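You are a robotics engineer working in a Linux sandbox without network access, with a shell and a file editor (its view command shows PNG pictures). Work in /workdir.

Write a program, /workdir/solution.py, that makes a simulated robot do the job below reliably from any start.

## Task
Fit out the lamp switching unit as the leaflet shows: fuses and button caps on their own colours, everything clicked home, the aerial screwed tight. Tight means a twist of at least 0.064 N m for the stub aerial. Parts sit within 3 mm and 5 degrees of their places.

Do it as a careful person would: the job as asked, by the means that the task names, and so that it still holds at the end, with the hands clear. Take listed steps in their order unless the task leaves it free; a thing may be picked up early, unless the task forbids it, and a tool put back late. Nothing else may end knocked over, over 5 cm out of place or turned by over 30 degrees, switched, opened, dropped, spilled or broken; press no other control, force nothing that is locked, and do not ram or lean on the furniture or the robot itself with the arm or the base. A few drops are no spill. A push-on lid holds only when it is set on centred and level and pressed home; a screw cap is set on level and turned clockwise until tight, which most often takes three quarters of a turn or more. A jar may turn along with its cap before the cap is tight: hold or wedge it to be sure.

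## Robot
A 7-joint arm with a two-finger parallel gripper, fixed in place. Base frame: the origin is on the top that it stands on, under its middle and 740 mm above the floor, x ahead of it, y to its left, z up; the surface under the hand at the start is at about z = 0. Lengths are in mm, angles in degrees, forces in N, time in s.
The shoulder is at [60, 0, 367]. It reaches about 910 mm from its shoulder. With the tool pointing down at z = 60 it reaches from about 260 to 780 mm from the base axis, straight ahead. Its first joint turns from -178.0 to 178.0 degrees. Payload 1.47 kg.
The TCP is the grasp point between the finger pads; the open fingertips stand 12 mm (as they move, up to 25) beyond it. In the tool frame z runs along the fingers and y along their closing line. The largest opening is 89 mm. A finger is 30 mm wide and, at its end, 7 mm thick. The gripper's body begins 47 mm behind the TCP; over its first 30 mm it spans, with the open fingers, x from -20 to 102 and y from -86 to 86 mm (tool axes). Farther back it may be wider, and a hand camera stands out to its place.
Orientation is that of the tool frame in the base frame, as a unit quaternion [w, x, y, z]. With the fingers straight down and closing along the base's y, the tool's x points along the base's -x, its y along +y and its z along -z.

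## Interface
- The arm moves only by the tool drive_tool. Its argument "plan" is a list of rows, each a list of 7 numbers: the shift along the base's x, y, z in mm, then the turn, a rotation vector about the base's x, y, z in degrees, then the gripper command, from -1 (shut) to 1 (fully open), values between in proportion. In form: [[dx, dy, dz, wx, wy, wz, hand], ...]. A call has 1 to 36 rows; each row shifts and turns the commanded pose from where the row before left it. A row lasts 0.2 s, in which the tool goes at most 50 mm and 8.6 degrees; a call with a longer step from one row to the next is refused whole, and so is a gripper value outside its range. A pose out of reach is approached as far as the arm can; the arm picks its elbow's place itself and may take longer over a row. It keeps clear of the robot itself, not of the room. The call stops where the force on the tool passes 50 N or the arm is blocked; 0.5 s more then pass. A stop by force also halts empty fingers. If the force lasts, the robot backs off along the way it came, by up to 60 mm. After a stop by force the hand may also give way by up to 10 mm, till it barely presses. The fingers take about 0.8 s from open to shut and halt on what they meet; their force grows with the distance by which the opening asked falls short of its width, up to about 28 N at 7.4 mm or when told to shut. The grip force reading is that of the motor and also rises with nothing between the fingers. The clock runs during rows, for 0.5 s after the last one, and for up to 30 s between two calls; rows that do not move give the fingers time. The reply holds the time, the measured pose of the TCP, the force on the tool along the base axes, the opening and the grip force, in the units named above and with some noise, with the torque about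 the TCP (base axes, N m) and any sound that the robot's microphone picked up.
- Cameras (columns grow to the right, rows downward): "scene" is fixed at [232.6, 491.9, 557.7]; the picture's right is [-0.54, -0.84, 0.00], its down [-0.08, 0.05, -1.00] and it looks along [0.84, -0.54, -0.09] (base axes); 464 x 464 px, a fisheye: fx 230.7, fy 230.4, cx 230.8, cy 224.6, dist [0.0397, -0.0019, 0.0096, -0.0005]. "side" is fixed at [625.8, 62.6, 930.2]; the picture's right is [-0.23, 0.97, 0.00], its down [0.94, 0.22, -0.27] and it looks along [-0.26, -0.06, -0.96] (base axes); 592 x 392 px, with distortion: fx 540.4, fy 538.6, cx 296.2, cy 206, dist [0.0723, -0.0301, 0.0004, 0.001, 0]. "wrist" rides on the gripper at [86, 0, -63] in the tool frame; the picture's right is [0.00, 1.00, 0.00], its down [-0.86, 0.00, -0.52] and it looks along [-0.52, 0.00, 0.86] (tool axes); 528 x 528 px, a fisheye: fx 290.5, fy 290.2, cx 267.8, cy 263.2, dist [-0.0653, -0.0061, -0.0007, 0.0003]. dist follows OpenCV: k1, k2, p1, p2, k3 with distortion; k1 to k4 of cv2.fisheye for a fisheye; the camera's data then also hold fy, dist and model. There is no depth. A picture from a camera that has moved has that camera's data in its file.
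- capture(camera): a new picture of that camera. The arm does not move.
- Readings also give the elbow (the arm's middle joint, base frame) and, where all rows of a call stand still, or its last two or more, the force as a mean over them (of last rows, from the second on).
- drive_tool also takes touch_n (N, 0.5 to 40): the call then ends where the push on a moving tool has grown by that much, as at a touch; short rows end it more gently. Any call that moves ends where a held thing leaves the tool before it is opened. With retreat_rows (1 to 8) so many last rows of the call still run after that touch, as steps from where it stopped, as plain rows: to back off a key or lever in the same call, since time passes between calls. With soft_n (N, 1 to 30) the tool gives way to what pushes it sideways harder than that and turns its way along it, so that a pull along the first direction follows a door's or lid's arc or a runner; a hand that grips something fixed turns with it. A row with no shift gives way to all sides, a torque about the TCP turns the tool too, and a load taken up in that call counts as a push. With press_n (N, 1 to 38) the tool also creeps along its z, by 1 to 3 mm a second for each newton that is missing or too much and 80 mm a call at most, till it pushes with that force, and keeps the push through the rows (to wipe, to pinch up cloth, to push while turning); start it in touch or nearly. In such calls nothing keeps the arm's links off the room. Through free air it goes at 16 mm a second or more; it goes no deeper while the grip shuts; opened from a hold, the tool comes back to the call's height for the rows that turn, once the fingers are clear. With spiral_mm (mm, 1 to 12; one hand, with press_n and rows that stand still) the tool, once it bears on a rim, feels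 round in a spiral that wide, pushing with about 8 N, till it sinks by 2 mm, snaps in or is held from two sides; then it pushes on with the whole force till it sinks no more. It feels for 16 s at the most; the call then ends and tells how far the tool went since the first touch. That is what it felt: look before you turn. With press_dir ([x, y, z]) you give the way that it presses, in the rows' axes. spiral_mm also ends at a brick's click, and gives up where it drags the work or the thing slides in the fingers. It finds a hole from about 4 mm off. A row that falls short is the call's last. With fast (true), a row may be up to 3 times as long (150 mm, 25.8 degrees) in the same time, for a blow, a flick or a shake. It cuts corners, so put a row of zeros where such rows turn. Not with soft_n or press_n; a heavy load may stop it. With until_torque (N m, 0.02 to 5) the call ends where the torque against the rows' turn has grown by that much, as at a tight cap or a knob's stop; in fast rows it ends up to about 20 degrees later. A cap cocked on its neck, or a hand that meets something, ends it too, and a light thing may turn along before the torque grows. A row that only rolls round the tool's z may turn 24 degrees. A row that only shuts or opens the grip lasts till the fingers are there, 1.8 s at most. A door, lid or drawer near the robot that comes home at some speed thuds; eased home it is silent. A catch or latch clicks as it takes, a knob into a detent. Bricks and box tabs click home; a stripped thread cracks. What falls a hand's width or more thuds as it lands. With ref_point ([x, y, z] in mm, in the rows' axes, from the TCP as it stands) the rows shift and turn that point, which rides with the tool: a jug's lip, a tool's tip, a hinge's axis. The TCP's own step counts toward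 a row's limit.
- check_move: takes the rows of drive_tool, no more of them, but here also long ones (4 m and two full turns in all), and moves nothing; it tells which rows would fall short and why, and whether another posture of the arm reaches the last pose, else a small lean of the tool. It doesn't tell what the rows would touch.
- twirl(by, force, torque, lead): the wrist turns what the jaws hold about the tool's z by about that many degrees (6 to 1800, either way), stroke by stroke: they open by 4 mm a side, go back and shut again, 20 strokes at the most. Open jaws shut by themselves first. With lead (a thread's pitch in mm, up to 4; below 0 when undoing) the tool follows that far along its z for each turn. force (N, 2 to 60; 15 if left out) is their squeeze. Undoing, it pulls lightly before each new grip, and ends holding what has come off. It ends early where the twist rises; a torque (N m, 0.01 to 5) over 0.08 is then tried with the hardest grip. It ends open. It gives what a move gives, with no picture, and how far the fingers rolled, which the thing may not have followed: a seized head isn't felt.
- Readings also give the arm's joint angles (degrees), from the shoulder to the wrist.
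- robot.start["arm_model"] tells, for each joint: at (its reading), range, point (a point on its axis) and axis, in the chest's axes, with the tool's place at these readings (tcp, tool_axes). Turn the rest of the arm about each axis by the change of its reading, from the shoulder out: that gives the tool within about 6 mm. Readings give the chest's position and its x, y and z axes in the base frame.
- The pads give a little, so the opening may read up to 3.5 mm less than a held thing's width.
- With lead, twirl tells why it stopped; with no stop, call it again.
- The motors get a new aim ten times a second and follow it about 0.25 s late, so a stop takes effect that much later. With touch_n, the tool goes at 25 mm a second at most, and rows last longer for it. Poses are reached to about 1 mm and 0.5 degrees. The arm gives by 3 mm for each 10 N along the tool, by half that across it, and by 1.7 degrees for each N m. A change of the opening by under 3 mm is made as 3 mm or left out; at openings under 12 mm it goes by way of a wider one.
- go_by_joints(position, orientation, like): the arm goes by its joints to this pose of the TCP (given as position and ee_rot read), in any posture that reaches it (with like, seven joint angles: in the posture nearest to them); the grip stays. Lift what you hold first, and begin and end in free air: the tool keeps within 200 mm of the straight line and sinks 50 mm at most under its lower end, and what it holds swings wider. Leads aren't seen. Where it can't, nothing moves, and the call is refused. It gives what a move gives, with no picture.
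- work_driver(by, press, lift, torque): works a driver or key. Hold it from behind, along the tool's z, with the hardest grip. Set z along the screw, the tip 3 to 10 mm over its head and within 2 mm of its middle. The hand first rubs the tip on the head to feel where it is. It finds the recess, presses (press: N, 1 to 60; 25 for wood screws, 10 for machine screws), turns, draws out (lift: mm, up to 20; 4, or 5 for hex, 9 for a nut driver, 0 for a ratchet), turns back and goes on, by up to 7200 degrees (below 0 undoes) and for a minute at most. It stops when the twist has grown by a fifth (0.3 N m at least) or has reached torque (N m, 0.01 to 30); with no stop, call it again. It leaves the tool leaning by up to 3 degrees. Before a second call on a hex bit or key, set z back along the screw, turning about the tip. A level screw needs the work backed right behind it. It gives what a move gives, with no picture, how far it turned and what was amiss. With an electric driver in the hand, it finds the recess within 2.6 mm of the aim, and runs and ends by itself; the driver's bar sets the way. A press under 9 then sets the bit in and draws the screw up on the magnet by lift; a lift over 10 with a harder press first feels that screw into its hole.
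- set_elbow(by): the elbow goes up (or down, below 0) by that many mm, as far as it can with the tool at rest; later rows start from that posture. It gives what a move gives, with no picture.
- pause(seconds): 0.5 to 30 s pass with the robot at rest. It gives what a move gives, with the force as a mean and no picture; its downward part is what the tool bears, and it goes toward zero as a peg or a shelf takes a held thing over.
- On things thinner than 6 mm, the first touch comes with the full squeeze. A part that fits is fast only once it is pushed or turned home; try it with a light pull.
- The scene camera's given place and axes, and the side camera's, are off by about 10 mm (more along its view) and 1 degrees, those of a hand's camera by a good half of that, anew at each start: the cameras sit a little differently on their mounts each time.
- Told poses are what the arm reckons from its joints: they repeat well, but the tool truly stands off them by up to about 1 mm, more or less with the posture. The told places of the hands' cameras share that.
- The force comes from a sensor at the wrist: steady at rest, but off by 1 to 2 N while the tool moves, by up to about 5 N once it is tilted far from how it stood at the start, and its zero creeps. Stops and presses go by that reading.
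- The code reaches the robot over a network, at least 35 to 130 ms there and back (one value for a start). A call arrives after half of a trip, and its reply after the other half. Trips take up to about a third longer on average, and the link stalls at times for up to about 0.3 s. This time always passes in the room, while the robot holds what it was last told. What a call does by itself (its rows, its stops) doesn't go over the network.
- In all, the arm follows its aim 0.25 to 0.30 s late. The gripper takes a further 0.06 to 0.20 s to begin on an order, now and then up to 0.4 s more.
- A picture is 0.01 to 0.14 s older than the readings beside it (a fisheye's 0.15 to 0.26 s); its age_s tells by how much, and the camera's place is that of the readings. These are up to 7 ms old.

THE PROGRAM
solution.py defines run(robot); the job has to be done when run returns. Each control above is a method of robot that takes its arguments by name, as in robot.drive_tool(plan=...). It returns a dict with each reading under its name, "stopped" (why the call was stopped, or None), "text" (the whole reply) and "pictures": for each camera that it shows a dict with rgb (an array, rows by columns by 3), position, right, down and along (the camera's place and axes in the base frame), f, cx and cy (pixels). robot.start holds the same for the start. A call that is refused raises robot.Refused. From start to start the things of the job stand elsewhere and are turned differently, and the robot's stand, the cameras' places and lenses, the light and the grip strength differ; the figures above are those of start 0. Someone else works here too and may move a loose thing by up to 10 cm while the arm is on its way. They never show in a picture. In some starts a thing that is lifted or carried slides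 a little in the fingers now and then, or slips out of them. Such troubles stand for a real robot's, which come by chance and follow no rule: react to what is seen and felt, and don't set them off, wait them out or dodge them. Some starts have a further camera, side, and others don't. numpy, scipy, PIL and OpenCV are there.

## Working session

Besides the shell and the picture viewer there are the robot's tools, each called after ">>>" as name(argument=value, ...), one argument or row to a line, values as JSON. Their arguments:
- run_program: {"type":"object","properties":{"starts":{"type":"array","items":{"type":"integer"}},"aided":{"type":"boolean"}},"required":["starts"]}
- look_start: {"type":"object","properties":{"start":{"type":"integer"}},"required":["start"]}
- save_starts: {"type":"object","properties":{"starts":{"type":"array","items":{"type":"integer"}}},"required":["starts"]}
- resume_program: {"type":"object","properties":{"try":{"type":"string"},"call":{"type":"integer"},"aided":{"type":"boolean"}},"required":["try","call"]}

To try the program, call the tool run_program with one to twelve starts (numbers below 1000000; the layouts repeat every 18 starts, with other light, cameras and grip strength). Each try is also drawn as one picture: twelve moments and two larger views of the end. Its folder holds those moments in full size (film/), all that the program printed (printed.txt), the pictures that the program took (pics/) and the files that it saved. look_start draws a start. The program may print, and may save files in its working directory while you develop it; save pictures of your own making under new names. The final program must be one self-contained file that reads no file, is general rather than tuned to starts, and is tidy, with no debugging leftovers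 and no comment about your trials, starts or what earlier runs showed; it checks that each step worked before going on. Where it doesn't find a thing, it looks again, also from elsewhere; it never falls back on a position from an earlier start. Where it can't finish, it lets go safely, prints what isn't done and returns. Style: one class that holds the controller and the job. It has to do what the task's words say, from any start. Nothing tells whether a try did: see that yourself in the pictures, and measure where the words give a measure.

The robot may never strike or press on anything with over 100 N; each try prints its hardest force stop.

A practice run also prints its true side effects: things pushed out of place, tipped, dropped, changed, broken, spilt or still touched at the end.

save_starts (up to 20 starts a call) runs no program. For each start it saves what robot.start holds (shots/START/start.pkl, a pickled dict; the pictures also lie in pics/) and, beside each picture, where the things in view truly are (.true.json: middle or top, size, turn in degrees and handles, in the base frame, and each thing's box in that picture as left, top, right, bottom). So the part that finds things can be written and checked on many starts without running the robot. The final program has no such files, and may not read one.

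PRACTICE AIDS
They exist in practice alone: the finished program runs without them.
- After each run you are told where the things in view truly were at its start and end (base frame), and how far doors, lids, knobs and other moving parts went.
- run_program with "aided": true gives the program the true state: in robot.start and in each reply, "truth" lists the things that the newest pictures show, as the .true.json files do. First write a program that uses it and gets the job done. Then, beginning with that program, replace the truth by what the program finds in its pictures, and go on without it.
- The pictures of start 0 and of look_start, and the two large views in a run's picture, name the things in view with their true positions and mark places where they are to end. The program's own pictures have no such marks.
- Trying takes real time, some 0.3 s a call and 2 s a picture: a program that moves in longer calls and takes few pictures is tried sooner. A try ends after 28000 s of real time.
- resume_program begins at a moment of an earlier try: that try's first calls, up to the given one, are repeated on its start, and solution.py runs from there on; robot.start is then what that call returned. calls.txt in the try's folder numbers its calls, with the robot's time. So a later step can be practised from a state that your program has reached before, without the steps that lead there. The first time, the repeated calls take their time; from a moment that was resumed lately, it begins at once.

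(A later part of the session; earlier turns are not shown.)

```bash
cd /workdir && cat src/f_job.py | head -620
```

```text
# ---------------------------------------------------------------- the robot at work

class Fitter:
    """Drives the arm, keeps track of the bench and fits the parts in the leaflet's order.

    A step that doesn't work out raises RuntimeError; the part is then begun afresh.
    """

    SEEDS = np.array([(-swivel, 25, swivel, 120, roll, bend, 0) for swivel, roll, bend in (
        (0, 0, 45), (0, 0, -45), (0, 90, 60), (0, -90, 60), (0, 160, 60), (0, -160, 60),
        (0, 80, -50), (0, -80, -50), (25, 0, 45), (-25, 0, 45), (50, 0, 45), (-50, 0, 45))], float)
    FEELING = ((0, 0), (1.5, 0), (-1.5, 0), (0, 1.4), (0, -1.4), (3, 0), (-3, 0))
    PATIENCE = 5400
    CELLS = np.dstack(np.meshgrid(np.arange(-600, 1001, 10.0), np.arange(-1000, 1001, 10.0),
                                  indexing='ij') + (np.zeros((161, 201)),))

    def __init__(self, robot):
        self.robot = robot
        model = robot.start['arm_model']
        chest = pose(np.array(robot.start['chest axes']).T, robot.start['chest position'])
        self.rest = np.array(model['at'])
        self.limits = np.array(model['range'], float).T
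        self.pivots = carry(chest, model['point'])
        self.axes = unit_length(np.array(model['axis']) @ chest[:3, :3].T)
        self.tool_at_rest = chest @ pose(Rotation.from_matrix(
            np.array(model['tool_axes']).T).as_matrix(), model['tcp'])

        self.troubles = RuntimeError, ValueError, robot.Refused
        self.mount, self.balance = np.eye(4), None
        self.unit = Record(form=unit_shape(), frame=None)
        self.leaflet = self.wall = self.held = None
        self.loose, self.seats, self.printed = [], [], ()
        self.bench, self.bare, self.known, self.seen = np.zeros((4,) + self.CELLS.shape[:2], bool)
        self.to_clutter = self.to_wall = np.full(self.bare.shape, 1e3)
        self.hope = np.zeros(self.bare.shape)
        self.floor, self.wary, self.slack = 270, False, 12
        self.opening = robot.start['finger_gap']
        self.snaps, self.zero = 0, np.zeros(3)
        self.heed(robot.start)
        self.lens_place = inverse(self.tool) @ camera_pose(robot.start['pictures']['wrist'])

    # ------------------------------------------------------------ commands and readings

    def heed(self, reply):
        w, x, y, z = reply['ee_rot']
        self.tool = pose(Rotation.from_quat([x, y, z, w]).as_matrix(), reply['position'])
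        self.joints = np.array(reply['joint angles'])
        self.gap, self.clock = reply['finger_gap'], reply['time_s']
        self.force = np.array(reply['wrist_force'])
        self.snaps += any(line.startswith('heard') and ('snap' in line or 'click' in line)
                          for line in reply['text'].splitlines())
        if self.held and self.gap < self.held.width - 4:
            self.held = None
            self.hope_for(self.tool[:3, 3], 70, 40)
            raise RuntimeError('it slipped out of the fingers')
        return reply

    def nudge(self, shift, turn=(0, 0, 0), step=40, rests=2, **guard):
        """Shift and turn the tool, in rows of a given length; tells why it stopped short."""
        rows = int(np.clip(np.ceil(max(length(shift) / step, length(turn) / 8)), 1, 36 - rests))
        hand = [float(np.clip(2 * self.opening / 89 - 1, -1, 1))]
        plan = [(np.append(shift, turn) / rows).tolist() + hand] * rows + [[0] * 6 + hand] * rests
        return self.heed(self.robot.drive_tool(plan=plan, **guard))['stopped']

    def move(self, target, **manner):
        return self.nudge((target - self.tool)[:3, 3], turn_between(self.tool, target), **manner)

    def creep(self, target):
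        """Go to a pose through space that ought to be free, ready to stop at a touch."""
        if self.move(target, touch_n=8) or length((target - self.tool)[:3, 3]) > 3:
            raise RuntimeError('the hand was held up on its way')

    def settle(self, target):
        for _ in range(3):
            shift, turn = (target - self.tool)[:3, 3], turn_between(self.tool, target)
            if abs(shift).max() < 0.2 and abs(turn).max() < 0.3:
                break
            self.nudge(0.8 * shift, 0.8 * turn)

    def set_hand(self, opening):
        if abs(opening - self.opening) > 1:
            self.opening = opening
            self.nudge(0 * Z, rests=2)

    def rise(self):
        """Lift the hand, and what it holds, clear of all that lies on the bench."""
        short = self.floor + 8 - carry(self.tool, self.outline_of_hand())[:, 2].min()
        if short > 3:
            ways = [short * Z, short * Z - self.tool[:3, 2] * short]
            self.nudge(max(ways, key=lambda way: min(
                15, self.room(carry(shifted(self.tool, way), self.outline_of_hand())).min())))

    # ------------------------------------------------------------ the arm's kinematics

    def chain(self, joints):
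        """Tool poses, joint axes and joint places for rows of joint angles."""
        frame = np.tile(np.eye(4), (len(joints), 1, 1))
        step, axes, places = frame.copy(), [], []
        for axis, pivot, angles in zip(self.axes, self.pivots, np.radians(joints - self.rest).T):
            cross = np.cross(np.eye(3), axis)
            step[:, :3, :3] = (np.eye(3) + np.sin(angles)[:, None, None] * cross
                               + (1 - np.cos(angles))[:, None, None] * (cross @ cross))
            step[:, :3, 3] = pivot - step[:, :3, :3] @ pivot
            frame = frame @ step
            axes.append(frame[:, :3, :3] @ axis)
            places.append(frame[:, :3, :3] @ pivot + frame[:, :3, 3])
        return frame @ self.tool_at_rest, np.stack(axes, 1), np.stack(places, 1)

    def solve(self, targets, seeds, rounds):
        """Joint angles for tool poses, the elbow kept as in the seeds, and which ones will do."""
        joints = np.array(seeds, float)
        for remaining in range(rounds, -1, -1):
            tools, axes, places = self.chain(joints)
            turns = Rotation.from_matrix(targets[:, :3, :3] @ tools[:, :3, :3].swapaxes(1, 2))
            errors = np.c_[(targets - tools)[:, :3, 3] / 200, turns.as_rotvec()]
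            if remaining == 0:
                break
            slopes = np.concatenate(
                [np.cross(axes, tools[:, None, :3, 3] - places) / 200, axes], 2)
            hold = np.diag([0, 0, 0.02 if remaining > 4 else 0.001, 0, 0, 0, 0])
            pull = np.radians(seeds - joints) @ hold * (remaining > 4)
            steps = np.degrees(np.linalg.solve(
                slopes @ slopes.swapaxes(1, 2) + hold + np.eye(7) * 1e-3,
                slopes @ errors[..., None] + pull[..., None])[..., 0])
            joints += steps / np.maximum(1, abs(steps).max(1) / 25)[:, None]
            joints[:, 4::2] = (joints[:, 4::2] + 180) % 360 - 180
            joints[:, 3] = np.maximum(joints[:, 3], 33)
        inside = ((joints > self.limits[0] + 5) & (joints < self.limits[1] - 5)).all(1)
        inside &= (joints[:, 1] > -35) & (abs(joints[:, 2]) < 70)
        return joints, inside & (length(errors) < 0.004) & (self.arm_room(joints) > 8)

    def strain(self, joints):
        """How awkward postures are: twisted, near a joint's limit or with the wrist straight."""
        slack = np.minimum(joints - self.limits[0], self.limits[1] - joints)
        return (abs(joints[:, 2]) / 40 + abs(joints[:, 4]) / 150 + (55 - joints[:, 3]).clip(0) / 12
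                + (-22 - joints[:, 1]).clip(0) / 5 + (22 - slack).clip(0).sum(1) / 14
                + (1 - abs(joints[:, 5]) / 15).clip(0))

    def reachable(self, ways):
        """Those of the ways that the arm can follow, each with its best first posture."""
        firsts, lasts = (np.repeat([way.path[end] for way in ways], len(self.SEEDS), 0)
                         for end in (0, -1))
        seeds = np.tile(self.SEEDS, (len(ways), 1))
        seeds[:, 0] += bearing((firsts[:, :3, 3] - 200 * firsts[:, :3, 2] - self.pivots[0]).T)
        starts, good = self.solve(firsts, seeds, 28)
        ends, also = self.solve(lasts, starts, 10)
        costs = ((self.strain(starts) + self.strain(ends)) / 2 + abs(ends - starts).max(1) / 60
                 + abs(starts - self.joints).max(1) / 200)
        costs[~(good & also) | (abs(ends - starts).max(1) > 45)] = np.inf
        for way, cost, postures in zip(ways, costs.reshape(len(ways), -1),
                                       starts.reshape(len(ways), -1, 7)):
            way.posture, way.total = postures[cost.argmin()], way.cost + cost.min()
        return [way for way in ways if way.total < np.inf]

    # ------------------------------------------------------------ keeping clear

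    def cell_of(self, points):
        index = np.round((points[..., :2] - self.CELLS[0, 0, :2]) / 10).astype(int)
        return tuple(np.moveaxis(index.clip(0, np.array(self.bare.shape) - 1), -1, 0))

    def room(self, points):
        """Distance of points from the tall things: stand, leaflet, wall and other gear."""
        cell, heights = self.cell_of(points), points[..., 2]
        room = np.minimum(distance(STAND, points), self.to_wall[cell] - 50 * (heights > 130))
        room = np.minimum(room, np.maximum(self.to_clutter[cell], heights - 115))
        if self.leaflet:
            room = np.minimum(room, distance(LEAFLET, carry(inverse(self.leaflet.frame), points)))
        return room

    def arm_room(self, joints):
        """Least clearance of the arm's links from the room, and of the hand from the arm."""
        tools, axes, places = self.chain(joints)
        elbow, wrist, flange = places[:, 3], places[:, 4], places[:, 6]
        shoulder, head = places[:, 1], flange - 97 * axes[:, 6]
        upper = [shoulder + share * (places[:, 2] - shoulder) for share in (0.3, 0.65, 1)]
        fore = [wrist - back * axes[:, 4] for back in (300, 220, 140, 70)]
        balls = np.stack([elbow] + fore + [wrist, head, (head + flange) / 2, flange], 1)
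        radii = np.array([70, 55, 50, 50, 60, 72, 52, 48, 46])
        room = (np.minimum(self.room(balls), balls[..., 2] - 25) - radii).min(1)
        hand = carry(tools, hand_points(40)[1][::5])
        for ball, radius in [(b, 65) for b in upper] + [(b, 50) for b in fore[:3]]:
            room = np.minimum(room, length(hand - ball[:, None]).min(1) - radius)
        return room

    def outline_of_hand(self):
        fingers, body = hand_points(round(self.gap))
        held = [carry(self.held.hold, self.held.form.corners)] if self.held else []
        return np.vstack([fingers[::12], body[::3], fingertip_corners(round(self.gap))] + held)

    def leeway(self, way, things):
        """The least room to spare round the hand along a way."""
        room = np.inf
        for gap in way.gaps:
            for points, margin in zip(hand_points(round(gap)), (0.6, 5)):
                points = carry(np.array(way.path), points).reshape(-1, 3)
                room = min(room, (self.room(points[::2]).min() - 3) / 6,
                           points[:, 2].min() - 6 if margin > 1 else np.inf)
                low = points[points[:, 2] < 85]
                for thing in things:
                    local, corners = carry(inverse(thing.frame), low), thing.form.corners
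                    near = ((local > corners.min(0) - 9) & (local < corners.max(0) + 9)).all(1)
                    if near.any():
                        room = min(room, distance(thing.form, local[near]).min() - margin)
                    if room < 0:
                        return room
        return room

    def feasible(self, ways, things):
        """Those of the ways that are clear of the things and within reach, the best first."""
        def clear():
            for way in sorted(ways, key=lambda way: way.cost):
                room = self.leeway(way, things)
                if room >= 0:
                    way.cost += max(0, 2 - room)
                    yield way

        candidates, waiting, allowance = clear(), [], 3
        while batch := list(itertools.islice(candidates, 14)):
            waiting = sorted(waiting + self.reachable(batch), key=lambda way: way.total)
            allowance += 0.5
            while waiting and waiting[0].total < batch[-1].cost + allowance:
                yield waiting.pop(0)
        yield from waiting

    def clearances(self, joints):
        """Per posture: the hand's room from tall things, its height over low ones, the arm's room."""
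        points = carry(self.chain(joints)[0], self.outline_of_hand())
        return np.c_[self.room(points).min(1), points[..., 2].min(1) - self.floor + 10,
                     self.arm_room(joints)]

    def leg_room(self, start, end):
        """The least clearances on a straight move in joint angles, but for those near its ends."""
        joints = np.linspace(start, end, int(abs(end - start).max() / 3) + 3)
        room = self.clearances(joints)
        gain = 0.3 * np.linspace(0, abs(end - start).max(), len(joints))[:, None] - 3
        return np.where(room < np.minimum(room[0] + gain, room[-1] + gain[::-1]), room, 99).min(0)

    def waypoints(self, start, goal):
        """Roomy postures near the straight move to a goal, with the hand raised or drawn in."""
        random, count = np.random.default_rng(0), 450
        shares = random.integers(0, 3, (count, 3))[:, [0, 1, 0, 1, 2, 2, 2]] / 2
        bases = start + (goal - start) * shares
        changes = random.uniform(0.1, 1, (count, 1)) * random.normal(
            [0, -25, 0, 8, 0, 0, 0], [20, 18, 0, 25, 15, 20, 0], (count, 7))
        changes[:, 5] -= 0.6 * (changes[:, 1] + changes[:, 3]) * np.cos(np.radians(bases[:, 4]))
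        joints = np.clip(bases + changes, self.limits[0] + 10, self.limits[1] - 10)
        return joints[(joints[:, 1] > -30) & (joints[:, 3] > 40)
                      & (self.chain(joints)[0][:, 2, 3] < 470)
                      & (self.clearances(joints).min(1) > 20)]

    def routes(self, goal):
        """Lists of postures that lead to the goal by clear straight moves in joint angles.

        Routes by up to two waypoints are tried, the shortest first; each try makes its like dearer.
        """
        @lru_cache(maxsize=None)
        def room(first, second):
            return self.leg_room(stops[first], stops[second])

        stops = [self.joints, goal]
        if (room(0, 1) >= [45, 20, 20]).all():
            yield self.hops(*stops)
        stops = np.vstack([stops, self.waypoints(*stops)])
        spans = length((stops[:, None] - stops) * [1, 1, 1, 0.7, 0.4, 0.4, 0.1])
        tolls = 6 * np.exp(-(spans / 18) ** 2) + np.diag(np.full(len(stops), np.inf))
        spans += 8 * (spans > 0)
        for wanted, tries in (([45, 20, 20], 50), ([20, 20, 20], 200), ([10, 16, 8], 150)):
            costs = spans[0][:, None] + spans + spans[1]
            for _ in range(tries):
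                a, b = np.unravel_index(costs.argmin(), costs.shape)
                if (room(0, a) < wanted).any():
                    costs += tolls[a][:, None]
                elif (room(b, 1) < wanted).any():
< truncated lines 276-334 >
...(picture, self.tool, self.gap, self.mount)
        view.load = self.in_hand()
        if self.balance is not None:
            read_colours(view, self.balance)
            forget(view, view.load)
            if self.wary and leaflet_misfit(view, self.leaflet.frame) > self.slack:
                self.wary, self.slack = False, self.slack + 6
                raise RuntimeError('the leaflet has been moved')
            explain(view, [self.leaflet] * self.wary)
        return view

    def look_at(self, place, reach, turn=0):
        """A view of a place, if there is one to be had; turn asks for it from another side."""
        ways = []
        for swing, tilt, far in itertools.product(
                range(-180, 180, 30), (20, 0, 35, 50, 65, -20), (1, 1.3, 1.7, 2.2)):
            tool = pose(facing(bearing(place) + turn + swing, tilt))
            camera = tool @ self.lens_place
            tool[:3, 3] = place - camera[:3, 2] * reach * far - camera[:3, 3]
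            sight = place - camera[:3, 2] * np.linspace(25, reach * far, 12)[:, None]
            hand = carry(tool, self.outline_of_hand())
            if self.room(sight).min() > 3 and hand[:, 2].min() > self.floor + 8:
                cost = (abs(swing) / 50 + abs(tilt - 15) / 30 + 4 * (far - 1)
                        + max(0, 60 - self.room(hand).min()) / 25)
                ways.append(Record(path=[tool], gaps=[self.gap], cost=cost))
        if any(map(self.travel, itertools.islice(self.feasible(ways, []), 4))):
            return self.photograph()
        return None

    def in_hand(self):
        return [Record(form=self.held.form, frame=self.tool @ self.held.hold)] if self.held else []

    def survey(self):
        """Look over the bench from above until the unit and the leaflet are found."""
        self.floor, self.wary = 270, False
        views = [self.photograph()]
        side = 1 if self.joints[6] > 0 else -1
        for azimuths in ((-75, -40, -5, 30, 65), (-57, -22, 12, 47), (-110, 95)):
            for azimuth in azimuths:
                tool = pose(facing(azimuth + side * 155, 0), 400 * toward(azimuth) + 325 * Z)
                ways = [Record(path=[tool], gaps=[self.gap], cost=0)]
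                if any(map(self.travel, self.feasible(ways, []))):
                    views.append(self.photograph())
            self.balance = colour_balance([view.raw for view in views])
            for view in views:
                read_colours(view, self.balance)
                forget(view, view.load)
            (match, unit), (votes, leaflet) = find_unit(views, self.unit.form), find_leaflet(views)
            if match > 0.22 and votes > 40:
                self.unit.frame, self.leaflet = unit, Record(form=LEAFLET, frame=leaflet)
                refit_leaflet(views, self.leaflet)
                self.floor, self.wary = 130, True
                return views
        raise RuntimeError('the unit or its leaflet is not to be seen')

    def study(self):
        """Read the unit's colours, true the camera on it and note what lies about."""
        views = self.survey()
        self.wall = inverse(self.leaflet.frame)
        for view in views:
            explain(view, [self.leaflet, self.unit])
        self.chart(views)
        place = self.unit.frame[:3, 3] + BOARD * Z
        close = [view for turn in (150, 75, 0, -90) if (view := self.look_at(place, 270, turn))]
        if len(close) < 2 or min(agreement([view], self.unit) for view in close) < 0.1:
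            raise RuntimeError('the unit does not show well')

        def votes(*printed):
            return likeness(close, unit_shape(*printed), self.unit.frame[None])[0][0]

        pads = max(itertools.permutations(FUSE_COLOURS), key=votes)
        discs = max(itertools.permutations(CAP_COLOURS), key=lambda order: votes(pads, order))
        self.printed = pads, discs
        self.seats = seats_of(pads, discs)
        self.dress_unit()
        self.mount = calibrate(close + views_of(views, place), self.unit, self.mount,
                               (12, 8, 5, 3, 2, 2))
        for view in views + close:
            view.camera = view.told @ self.mount
            forget(view, [])
        refit_leaflet(views + close, self.leaflet)
        for view in views + close:
            explain(view, [self.leaflet])
        self.bare, self.known, self.seen = np.zeros((3,) + self.bare.shape, bool)
        self.hope_for(place, 280, 1)
        self.take_stock(views + close)
        for part in self.loose:
            part.views = []

    # ------------------------------------------------------------ keeping track of the unit

    def unit_without(self, left_out):
        """The unit with the parts that stand in its seats, but for one."""
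        fitted = tuple((seat.kind, seat.colour, seat.place[:2] + (seat.place[2] + round(seat.rise),))
                       for seat in self.seats if seat.rise is not None and seat is not left_out)
        return Record(form=unit_shape(*self.printed, fitted), frame=self.unit.frame)

    def dress_unit(self):
        self.unit.form = self.unit_without(None).form
        self.floor = max(52, self.unit.form.corners[:, 2].max() + 10)

    def home_of(self, seat):
        return self.unit.frame @ pose(place=seat.place)

    def off_unit(self, places):
        return (abs(carry(inverse(self.unit.frame), places)[..., :2]) - [124, 82]).max(-1)

    def sees_unit(self, views, about=BOARD * Z):
        """Whether views show the unit near where it was; its frame is then trued about a point."""
        for spread, reaches in (([3, 3, 0.7, 0.15, 0.15, 1], (6, 3, 2, 2)),
                                ([8, 8, 0.5, 0.15, 0.15, 3], (16, 10, 6, 3, 2, 2))):
            trial = Record(form=self.unit.form, frame=self.unit.frame)
            if refine(views, trial, [], spread, reaches) > 0.48 and agreement(views[-1:], trial) > 0.1:
                self.unit.frame = pose(spin(Z, bearing(trial.frame[:3, 0])),
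                                       carry(trial.frame, about)) @ pose(place=np.negative(about))
                return True
        return False

    def follow_unit(self):
        """Look at the unit afresh, as it may have been moved; tells whether it was found."""
        for turn, reach in ((0, 290), (70, 360), (-70, 360), (150, 420)):
            view = self.look_at(self.unit.frame[:3, 3], reach, turn)
            if view and self.sees_unit([view]):
                return True
            match, frame = find_unit([view], self.unit.form) if view else (0, None)
            if match > 0.2:
                self.unit.frame = frame
                if self.sees_unit([view]):
                    return True
        return False

    def take_bearings(self):
        """Make sure of the unit, and survey the bench again if it or the leaflet is lost."""
        if not (self.wary and self.follow_unit()):
            self.survey()
            self.dress_unit()
            if not self.follow_unit():
                raise RuntimeError('the unit is not to be seen')

    def gauge(self, seat, view=None):
        """See how far a part stands above its home, and that it is there at all."""
        view = view or self.line_up(Record(path=[]), seat)
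        seat.rise = standing_height(view, seat, self.home_of(seat), self.unit_without(seat))
        self.dress_unit()
        if seat.rise is None:
            seat.fast = False
            self.hope_for(self.home_of(seat)[:3, 3], 50, 20)
            raise RuntimeError('it is not in its socket')

    # ------------------------------------------------------------ keeping track of the bench

    def chart(self, views):
        """Map the free bench top, the other gear on it and where it ends at the wall."""
        def away_from(mask):
            return 10 * cv2.distanceTransform(np.uint8(~mask), cv2.DIST_L2, 5).clip(0, 100) - 5

        for view in views:
            where, shown = pixels_of(view, self.CELLS)
            ranges = length(self.CELLS - view.camera[:3, 3])
            shown &= ranges < 900
            self.bare |= shown & (view.floor[where] > 0.4)
            self.known |= shown & (view.ground[where] > 0.3)
            self.seen |= shown
            self.hope *= 1 - 0.75 * (shown & (ranges < 400))
        self.known |= self.off_unit(self.CELLS) < 20
        _, labels, stats, _ = cv2.connectedComponentsWithStats(broad(self.bare, 3))
        top = np.isin(labels, 1 + np.flatnonzero(stats[1:, 4] > 0.1 * stats[1:, 4].max()))
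        hull = cv2.convexHull(cv2.findNonZero(top.astype(np.uint8)))
        self.bench = cv2.fillConvexPoly(np.zeros(top.shape, np.uint8), hull, 1) > 0
        along, behind, _ = np.moveaxis(carry(self.wall, self.CELLS), -1, 0)
        wall = (~self.bench & (behind > 0) & self.seen) | (behind > 150 + 0.3 * abs(along))
        self.to_wall = away_from(wall & (length(self.CELLS) > 510))
        self.to_clutter = away_from(broad(self.bench & self.seen & ~self.known, 7) > 0)

    def take_stock(self, views, wanted=None):
        """Note the loose parts that some views show: off the unit, or at the wanted places."""
        racks = [thing for thing in self.loose if thing.kind == 'rack']
        for view in views:
            explain(view, [self.unit] + racks)
        kinds = sorted({(seat.kind, seat.colour) for seat in self.seats if seat.rise is None})
        found = find_parts(views, kinds + [('rack', 'rack')] * (not racks),
                           lambda place: [0] if self.off_unit(place) > 0 else [BOARD, 16],
                           wanted or (lambda place: self.off_unit(place) > 0))
        for part in sorted(found, key=lambda part: part.kind != 'rack'):
            others = [other for other in self.loose if other.kind == 'rack'
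                      or length(middle_of(other) - middle_of(part)) > 16]
            self.loose = others if part.kind != 'rack' else self.loose
            self.polish(part, part.views[:2])
            if part.kind != 'rack' or (part.support > 0.25 and not racks):
                self.loose.append(part)
            racks = [thing for thing in self.loose if thing.kind == 'rack']
        self.chart(views)
        return found

    def props_of(self, part, margin=1):
        """The things other than the bench top that a part may be resting on."""
        corners = carry(part.frame, part.form.corners) * [1, 1, 0] + Z
        return [thing for thing in self.things_but(part)
                if (thing is self.unit or thing.kind == 'rack') and part.kind != 'rack'
                and distance(thing.form, carry(inverse(thing.frame), corners)).min() < margin]

    def things_but(self, part):
        return [self.unit] + [thing for thing in self.loose if thing is not part]

    def polish(self, part, views):
        """Fit a loose part's frame to its edges; with two views a propped one may also tilt."""
        near = [thing for thing in self.things_but(part)
                if length(middle_of(thing) - middle_of(part)) < 200]
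        free = len(views) > 1 and self.props_of(part)
        part.views = views
        part.support = refine(views, part, near, [3, 3, 3, 12, 12, 8] if free
                              else [3, 3, 0.01, 0.01, 0.01, 8], (4, 3, 2, 2))

    def hope_for(self, place, spread, weight):
        """Count the surroundings of a place as likelier to hold a part that is missing."""
        self.hope += weight * np.exp(-0.5 * (length((self.CELLS - place)[..., :2]) / spread) ** 2)

    def search(self, turn):
        """Look where a missing part is likeliest to lie, given where the camera has been."""
        likely = self.hope * (self.bench & (self.room(self.CELLS + 5 * Z) > 0)
                              & (length(self.CELLS - self.pivots[0]) < 980))
        place = self.CELLS.reshape(-1, 3)[(cv2.blur(likely, (15, 15)) * (likely > 0)).argmax()]
        self.hope *= 1 - 0.5 * (length(self.CELLS - place) < 90)
        if view := self.look_at(place, 270, turn):
            near_unit = self.off_unit(place) < 150 and self.sees_unit([view])
            self.take_stock([view], (lambda place: True) if near_unit else None)

    def find(self, seat):
        """A loose part for a seat, made sure of from close by."""
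        def doubts(part):
            return (sum(length(middle_of(part) - place) < 20 for place in seat.doubted)
                    + 2 * (part.kind != seat.kind))

        self.rise()
        self.set_hand(60)
        searches = 0
        for _ in range(14):
            likely = [part for part in self.loose
                      if seat.colour in AKIN.get(part.colour, [part.colour]) and doubts(part) < 3]
            if not likely:
                self.search(50 * searches)
                searches += 1
                continue
            guess = max(likely, key=lambda part: part.match - 0.3 * doubts(part))
            place = middle_of(guess)
            failures = sum(length(tool[:3, 3] - place) < 45 for tool in seat.tried)
            turn = 70 * (doubts(guess) * (guess.kind == seat.kind) + failures)
            for part in self.look_closely(guess, turn):
                if ((part.kind, part.colour) == (seat.kind, seat.colour)
                        and is_plain(self.size_up(part, turn), 0.65)):
                    return part
            seat.doubted.append(place)
            self.hope_for(place, 70, 3)
        seat.doubted.clear()
        self.hope_for(self.unit.frame[:3, 3], 280, 1)
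        raise RuntimeError('it is not to be found')

    def look_closely(self, guess, turn):
        """The parts that a close view shows in place of one that was seen from farther off."""
        place, view = middle_of(guess), self.look_at(middle_of(guess), 175, turn)
        self.loose = self.things_but(guess)[1:]
        if not view:
            return []
        if self.off_unit(place) < 10:
            self.sees_unit([view])
        found = self.take_stock([view], lambda at: length(at - place) < 130 and (
            self.off_unit(at) > 0 or length(at - place) < 30))
        return [part for part in found if length(middle_of(part) - place) < 30]

    def size_up(self, part, turn):
        """Take a second view of a part that may be propped on something, and let it tilt."""
        if not self.props_of(part, 4) or not (second := self.look_at(middle_of(part), 150, turn + 110)):
            return part
        views = [part.views[0], second]
        for prop in self.props_of(part, 4):
            if prop is not self.unit:
                self.polish(prop, views)
        for view in views:
            forget(view, [self.leaflet])
            explain(view, self.things_but(part))
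        pixel = project(views[0], carry(part.frame, heart_of(part.form, part.colour)))
        rival = lay(views, pixel, part.kind, part.colour, (2, 10, 18), (2, 2, 3, 14, 14, 10), 5)
        self.loose = self.things_but(part)[1:]
        for reading in (part, rival):
            self.polish(reading, views)
            reading.match = agreement(views, reading)
        if rival.match + rival.support > part.match + part.support + 0.1:
```

```bash
cd /workdir && sed -n 272,338p src/f_job.py; echo ..........; sed -n 600,980p src/f_job.py
```

```text
                a, b = np.unravel_index(costs.argmin(), costs.shape)
                if (room(0, a) < wanted).any():
                    costs += tolls[a][:, None]
                elif (room(b, 1) < wanted).any():
                    costs += tolls[b]
                else:
                    costs += np.outer(tolls[a].clip(0, 6), tolls[b].clip(0, 6)) / 2
                    costs[a, b] = np.inf
                    if (room(a, b) >= wanted).all():
                        yield [hop for i, j in ((0, a), (a, b), (b, 1)) if i != j
                               for hop in self.hops(stops[i], stops[j])]

    def hops(self, start, end):
        """Split a move by joints into short pieces in which the tool sinks but little."""
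        places = self.chain(np.linspace(start, end, 9))[0][:, :3, 3]
        if (min(places[0, 2], places[-1, 2]) - places[:, 2].min() < 30
                and abs(end - start)[:6].max() < 45 and length(places[-1] - places[0]) < 320):
            return [end]
        return self.hops(start, (start + end) / 2) + self.hops((start + end) / 2, end)

    def hop(self, joints, frame=None, halvings=2):
        """Go by the joints to a posture, in halves if need be; tells whether the arm got there."""
        frame = self.chain(joints[None])[0][0] if frame is None else frame
        x, y, z, w = Rotation.from_matrix(frame[:3, :3]).as_quat().tolist()
        try:
            reply = self.robot.go_by_joints(position=frame[:3, 3].tolist(),
                                            orientation=[w, x, y, z], like=joints.tolist())
        except self.robot.Refused:
            return (halvings > 0 and self.hop((self.joints + joints) / 2, None, halvings - 1)
                    and self.hop(joints, frame, halvings - 1))
        if self.heed(reply)['stopped']:
            raise RuntimeError('the arm was stopped on its way')
        return (abs(self.joints - joints) < [45, 10, 45, 10, 45, 10, 45]).all()

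    def is_near(self, way):
        return (length((way.path[0] - self.tool)[:3, 3]) < 35
                and abs(way.posture - self.joints).max() < 25)

    def travel(self, way):
        """Bring the tool to the first pose of a way; tells whether there was a route."""
        if self.is_near(way):
            self.creep(way.path[0])
            return True
        self.rise()
        return any(all(map(self.hop, route[:-1])) and self.hop(route[-1], way.path[0])
                   for route in itertools.islice(self.routes(way.posture), 5))

    def begin(self, ways):
        """Go, with the hand set for it, to the start of the first way that the arm can get to."""
        for way in itertools.islice(ways, 7):
            if not self.held:
                self.rise()
                self.set_hand(way.gaps[0])
            if self.travel(way):
                return way
        raise RuntimeError('the arm has no clear way to it')

    # ------------------------------------------------------------ looking

    def photograph(self):
        """A view from the hand; it also serves to notice that the leaflet has been moved."""
        picture = self.robot.capture(camera='wrist')['pictures']['wrist']
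        view = make_view(picture, self.tool, self.gap, self.mount)
        view.load = self.in_hand()
        if self.balance is not None:
            read_colours(view, self.balance)
            forget(view, view.load)
..........
            self.off_unit(at) > 0 or length(at - place) < 30))
        return [part for part in found if length(middle_of(part) - place) < 30]

    def size_up(self, part, turn):
        """Take a second view of a part that may be propped on something, and let it tilt."""
        if not self.props_of(part, 4) or not (second := self.look_at(middle_of(part), 150, turn + 110)):
            return part
        views = [part.views[0], second]
        for prop in self.props_of(part, 4):
            if prop is not self.unit:
                self.polish(prop, views)
        for view in views:
            forget(view, [self.leaflet])
            explain(view, self.things_but(part))
        pixel = project(views[0], carry(part.frame, heart_of(part.form, part.colour)))
        rival = lay(views, pixel, part.kind, part.colour, (2, 10, 18), (2, 2, 3, 14, 14, 10), 5)
        self.loose = self.things_but(part)[1:]
        for reading in (part, rival):
            self.polish(reading, views)
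            reading.match = agreement(views, reading)
        if rival.match + rival.support > part.match + part.support + 0.1:
            vars(part).update(vars(rival))
        self.loose.append(part)
        return part

    # ------------------------------------------------------------ picking up and putting down

    def untried(self, ways, seat):
        """The ways to a grip, those like one that was tried before costing more."""
        for way, tool in itertools.product(ways, seat.tried):
            way.cost += 3 * (length((way.path[-1] - tool)[:3, 3]) < 8
                             and length(turn_between(way.path[-1], tool)) < 10)
        return ways

    def direct_grips(self, part, seat, most=6):
        """Clear grips on a part after which it has a clear way into its seat, the best first."""
        grips, things = [], self.things_but(part)
        ways = self.untried(fitting_grips(part), seat)
        for way in itertools.islice(self.feasible(ways, things), most):
            onward = next(self.feasible(seatings(way.held, self.home_of(seat)), things), None)
            if onward:
                way.held.chances = 3
                way.total += onward.total
                grips.append(way)
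        return sorted(grips, key=lambda way: way.total)

    def grips(self, part, seat):
        """Grips on a part: easy ones to fit it, then some that only move it, then the hard ones."""
        direct = self.direct_grips(part, seat)[:3]
        yield from (way for way in direct if way.total < 9 + 3 * len(seat.spots))
        ways = self.untried(carrying_grips(part), seat)
        yield from itertools.islice(self.feasible(ways, self.things_but(part)), 3)
        yield from direct

    def fetch(self, seat):
        """Pick up a part for a seat, after a last look at it from just above."""
        part = self.find(seat)
        way = self.begin(self.grips(part, seat))
        before, view = part.frame, self.photograph()
        self.polish(part, part.views * bool(self.props_of(part)) + [view])
        part.match = agreement([view], part)
        way.path = [part.frame @ inverse(before) @ tool for tool in way.path]
        seat.tried.append(way.path[-1])
        if not is_plain(part, 0.5):
            raise RuntimeError('it is not where it was')
        if self.leeway(way, self.things_but(part)) < -0.5:
            raise RuntimeError('it lies too near something else')
        self.pick(part, way)
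        seat.doubted.clear()

    def pick(self, part, way):
        """Close the fingers on a part; where they go close to the bench, they feel for it first."""
        above, tool = way.path[-2:]
        self.creep(way.path[0])
        self.creep(above)
        self.settle(above)
        height, error = lowest(tool, self.gap) - underside(part), 0.0
        feeling = height < 3.2 and not self.props_of(part)[:1] == [self.unit]
        if self.nudge(-(4 + (height + 2.5) * feeling) * Z, step=0.6, touch_n=4):
            error = lowest(self.tool, self.gap) - underside(part)
            if error > 2.2:
                raise RuntimeError('the fingers met something')
        self.settle(shifted(tool, error * Z))
        self.set_hand(0)
        held = way.held
        if not -3 < self.gap - held.width < 1.5:
            self.set_hand(way.gaps[0])
            raise RuntimeError('the fingers did not close on it')
        held.hold = settled(inverse(self.tool) @ shifted(part.frame, error * Z), held.axis, part)
        held.play = np.cross(Z, tool[:3, 1]) @ tool[:3, :3]
        self.held, self.loose = held, self.things_but(part)[1:]
        self.nudge(7 * Z, step=4)
        self.move(way.path[0], step=15)

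    def spots(self, seat):
        """Roomy places on the bench that are in easy reach and new to a seat's part."""
        def depth(mask):
            return 10 * cv2.distanceTransform(mask.astype(np.uint8), cv2.DIST_L2, 5)

        free = self.bare & (self.off_unit(self.CELLS) > 0) & (self.room(self.CELLS + 5 * Z) > 30)
        for thing in self.loose:
            free &= distance(thing.form, carry(inverse(thing.frame), self.CELLS)) > 5
        room = depth(free)
        merit = (np.minimum(room, 80) + np.minimum(depth(self.bench), 150) / 3
                 + np.minimum(self.room(self.CELLS + 100 * Z), 200) / 5
                 - abs(length(self.CELLS - 60 * X) - 400) / 6
                 - length(self.CELLS - self.unit.frame[:3, 3]) / 12
                 - sum(25 * (length(self.CELLS - spot) < 70) for spot in seat.spots))
        for _ in range(4):
            spot = self.CELLS.reshape(-1, 3)[np.where(room > 25, merit, -np.inf).argmax()]
            room[length(self.CELLS - spot) < 90] = 0
            yield spot

    def ways_down(self, seat):
        """Ways to put down what is held; first those after which it is best fitted."""
        ways = []
        for spot in self.spots(seat):
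            for way in self.feasible(layings(self.held, spot), self.things_but(None)):
                way.total += min([grip.total for grip in self.direct_grips(way.part, seat, 2)] + [30])
                ways.append(way)
            if any(way.total < 9.5 for way in ways):
                break
        return sorted(ways, key=lambda way: way.total)

    def put_down(self, seat):
        way = self.begin(self.ways_down(seat))
        spot = middle_of(way.part) * [1, 1, 0]
        view = self.photograph()
        if min(surround([view], spot, radius) for radius in (8, 20, 32)) < 0.8:
            self.bare &= length(self.CELLS - spot) > 30
            raise RuntimeError('the place to put it down is taken')
        self.creep(way.path[-2])
        self.nudge(-12.5 * Z, step=1, touch_n=4)
        self.nudge(0.3 * max(0, self.force[2] - 1) * Z)
        self.let_go(way)
        way.part.match = 1.0
        seat.spots.append(spot)
        self.loose.append(way.part)

    def let_go(self, way):
        self.held = None
        self.set_hand(way.gaps[1])
        self.move(way.path[0], step=20)

    # ------------------------------------------------------------ fitting

    def bear_down(self, limit):
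        """Push straight down in short steps, up to a load; yields the load after each step.

        The hand gives way where it is guided sideways. Under load the arm also strays sideways by
        itself, and is then brought back to its line.
        """
        line = self.tool[:3, 3].copy()
        for _ in range(40):
            felt = self.force - self.zero
            side, load = felt * [1, 1, 0], felt[2]
            if load > limit:
                return
            give = unit_length(side) * max(0, length(side) - 0.1 * max(load, 5))
            line += unit_length(give) * max(0, (self.tool[:3, 3] - line) @ unit_length(give))
            back = (line - self.tool[:3, 3]) * [1, 1, 0]
            step = np.clip((limit - load) / 3, 0.5, 1.4 if load < 1 else 1)
            self.nudge(0.15 * give + 0.7 * back - step * Z)
            yield (self.force - self.zero)[2]

    def ease_off(self):
        """Give way until the hand bears on nothing."""
        for _ in range(8):
            felt = self.force - self.zero + 0.3 * Z
            if length(felt) < 1:
                break
            self.nudge(felt * [0.12, 0.12, 0.24])

    def true_hold(self, view, way):
        """Correct the hold, and a way, by where the part shows; tells whether it has kept still.

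        A small shift is put down to the one direction that was not felt when it was picked up.
        """
        part, axes = view.load.pop(), view.camera[:3, :3]
        before, sight = part.frame, middle_of(part) - view.camera[:3, 3]
        support = refine([view], part, [self.unit], [0.5, 3, 0.01, 0.01, 0.01, 0.01], (8, 4, 2, 2),
                         axes)
        shift, play = (part.frame - before)[:3, 3] @ axes[:, 1], self.tool[:3, :3] @ self.held.play
        if support < 0.2 or abs(shift) > 2.5:
            return False
        shown = np.cross(play, sight) @ axes[:, 0] / (sight @ axes[:, 2])
        slide = shift * shown / (shown ** 2 + 0.25)
        self.held.hold = shifted(self.held.hold, slide * self.held.play)
        way.path = [shifted(tool, -slide * play) for tool in way.path]
        return True

    def line_up(self, way, seat):
        """Take a view, and true a way to the unit as it shows there and in the way's last view."""
        planned, view = self.unit.frame, self.photograph()
        way.views = getattr(way, 'views', []) + [view]
        if not self.sees_unit(way.views[-2:], seat.place):
            raise RuntimeError('the unit is not where it was')
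        way.path = [self.unit.frame @ inverse(planned) @ tool for tool in way.path]
        return view

    def install(self, seat):
        """Carry the held part to its seat and push it in as far as the grip allows."""
        self.held.chances -= 1
        way = self.begin(self.feasible(seatings(self.held, self.home_of(seat)),
                                       self.things_but(None)))
        self.line_up(way, seat)
        self.creep(shifted(way.path[2], 8 * Z))
        if not self.true_hold(self.line_up(way, seat), way) and len(seat.spots) < 4:
            self.held.chances = 0
            raise RuntimeError('it has shifted in the fingers')
        try:
            self.insert(seat, way)
        finally:
            if not self.held:
                seat.rise = 0.0  # a part that is lost here may have dropped into its socket
        self.let_go(way)
        self.gauge(seat)
        seat.fast &= seat.rise < 3

    def insert(self, seat, way):
        """Feel for the socket round the place where it was seen, and push the part down it."""
        fit, mouth = FITS[seat.kind], way.path[2]
        across = mouth[:3, 1]
        for ahead, aside in self.FEELING:
            gate = shifted(mouth, 3 * Z + ahead * np.cross(across, Z) + aside * across)
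            self.creep(gate)
            self.settle(gate)
            self.zero = self.force
            if seat.kind == 'radio' and self.nudge(-6 * Z, step=0.6, touch_n=2):
                self.wriggle()
            entered = self.push_in(seat, way)
            self.ease_off()
            if entered:
                seat.rise = max(0.0, fit.mouth - fit.home - (mouth - self.tool)[2, 3])
                self.dress_unit()
                return
            self.nudge((gate - self.tool)[2, 3] * Z, step=2)
        raise RuntimeError('it does not go into its socket')

    def wriggle(self):
        """Circle out and back under a light push, so that a part on a rim finds its way in."""
        angles = np.linspace(0, 1260, 36)
        track = 2 * np.sin(np.pi * (angles / angles[-1]) ** 1.6)[:, None] * toward(angles[:, None])
        plan = [step.tolist() + [0, 0, 0, -1] for step in np.diff(track, axis=0)]
        self.heed(self.robot.drive_tool(plan=plan, press_n=4, press_dir=[0, 0, -1]))

    def push_in(self, seat, way):
        """Push the held part down; tells whether it is in its socket rather than on or beside it.

        A rim stops a part dead. Blades in their contacts drag more and more as they go in.
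        """
        fit, bladed = FITS[seat.kind], seat.kind in BLADED
        deepest = fit.mouth - fit.home - way.short + (2 if way.short < 1 else 0.5)
        snaps, before, met, depth = self.snaps, 0.0, 0.0, 0.0
        for load in self.bear_down(fit.push):
            depth = (way.path[2] - self.tool)[2, 3]
            met, before = depth if before < 2.5 else met, load
            seat.fast = self.snaps > snaps and load > 13
            stopped = load > 9 and depth - met < 0.5 and (bladed or depth < 2)
            if self.snaps == snaps and (stopped or bladed and depth > 4.2 and load < 2.5):
                return False
            if seat.fast or depth > deepest:
                break
        return self.snaps > snaps or depth > 2

    def come_down_on(self, seat, height, turns, gap):
        """Bring the upright hand over a part in its socket, its tips to end at a height on it."""
        home = self.home_of(seat)
        ways = downward_ways(carry(home, height * Z), bearing(home[:3, 0]) + np.array(turns), gap,
                             self.floor + 15 - home[2, 3] - height)
        way = self.begin(self.feasible(ways, [self.unit_without(seat)] + self.loose))
        self.gauge(seat, self.line_up(way, seat))
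        return way

    def press(self, seat):
        """Press a part that stands in its socket home with the shut fingertips."""
        fit, snaps = FITS[seat.kind], self.snaps
        turns = (90, 270) if seat.kind == 'fuse' else (0, 90, 180, 270)
        way = self.come_down_on(seat, seat.form.corners[:, 2].max(), turns, 0)
        gate = shifted(way.path[-1], (fit.mouth - fit.home + 2) * Z)
        self.creep(gate)
        self.settle(gate)
        self.zero = self.force
        for _ in self.bear_down(24):
            if (way.path[-1] - self.tool)[2, 3] > 3:
                break
        rise = (self.tool - way.path[-1])[2, 3]
        self.move(way.path[0], step=10)
        self.gauge(seat)
        seat.fast = abs(rise) < (2.8 if self.snaps > snaps else 1.8)
        seat.presses += 1
        if not seat.fast and seat.presses % 2 == 0:
            self.take_back(seat)
            raise RuntimeError('it does not go home')

    def take_back(self, seat):
        """Count the part in a seat as loose again, so that it is taken out and fitted anew."""
        self.loose.append(Record(kind=seat.kind, colour=seat.colour, form=seat.form, match=1.0,
                                 frame=shifted(self.home_of(seat), seat.rise * Z)))
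        seat.rise = None
        self.dress_unit()

    def screw(self, seat):
        """Take the standing aerial from above and turn it until it is tight."""
        way = self.come_down_on(seat, 15.5, range(0, 360, 30), 26)
        self.creep(way.path[-1])
        self.settle(way.path[-1])
        for _ in range(6):
            reply = self.heed(self.robot.twirl(by=1600, force=40, torque=0.085, lead=0.75))
            seat.fast = 'torque' in (reply['stopped'] or '') and reply['fingers rolled'] < 10
            if seat.fast:
                break
        self.opening = self.gap
        self.set_hand(way.gaps[0])
        self.nudge((way.path[0] - self.tool)[2, 3] * Z, step=20)
        self.gauge(seat)

    # ------------------------------------------------------------ the job

    def advance(self, seat):
        """Take the next step toward filling a seat."""
        if self.held:
            (self.install if self.held.chances else self.put_down)(seat)
        elif seat.rise is None:
            self.fetch(seat)
        else:
            (self.screw if seat.kind == 'aerial' else self.press)(seat)

    def fill(self, seat):
        """Work on a seat until its part is fast in it, or too much has gone wrong."""
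        troubled = False
        for _ in range(20):
            if seat.fast or self.clock > self.PATIENCE:
                break
            try:
                if troubled:
                    self.take_bearings()
                self.advance(seat)
                troubled = False
            except self.troubles as trouble:
                print(f'{seat.colour} {seat.kind}: {trouble}')
                troubled = True
        self.empty_hand(seat)

    def empty_hand(self, seat):
        """Put down whatever is still held: at a good spot, or else gently where the hand is."""
        with suppress(*self.troubles):
            if self.held:
                self.put_down(seat)
        if self.held:
            self.held, width = None, self.held.width
            self.nudge(-self.tool[2, 3] * Z, step=4, touch_n=4)
            self.set_hand(width + 10)
            self.hope_for(self.tool[:3, 3], 50, 40)

    def work(self):
        """Do the leaflet's steps in their order, as far as each one can be finished."""
        for _ in range(4):
            try:
                self.study()
                break
            except self.troubles as trouble:
                print(f'Looking again, as {trouble}')
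        else:
            print('Not done: nothing is fitted, as the unit could not be made out')
            return
        for kind in FITS:
            step = [seat for seat in self.seats if seat.kind == kind]
            for seat in step * 2:
                self.fill(seat)
            if not all(seat.fast for seat in step):
                break
        self.floor += 70
        self.rise()
        for seat in self.seats:
            if not seat.fast:
                print(f'Not done: the {seat.colour} {seat.kind} is not fitted')


def run(robot):
    Fitter(robot).work()
```

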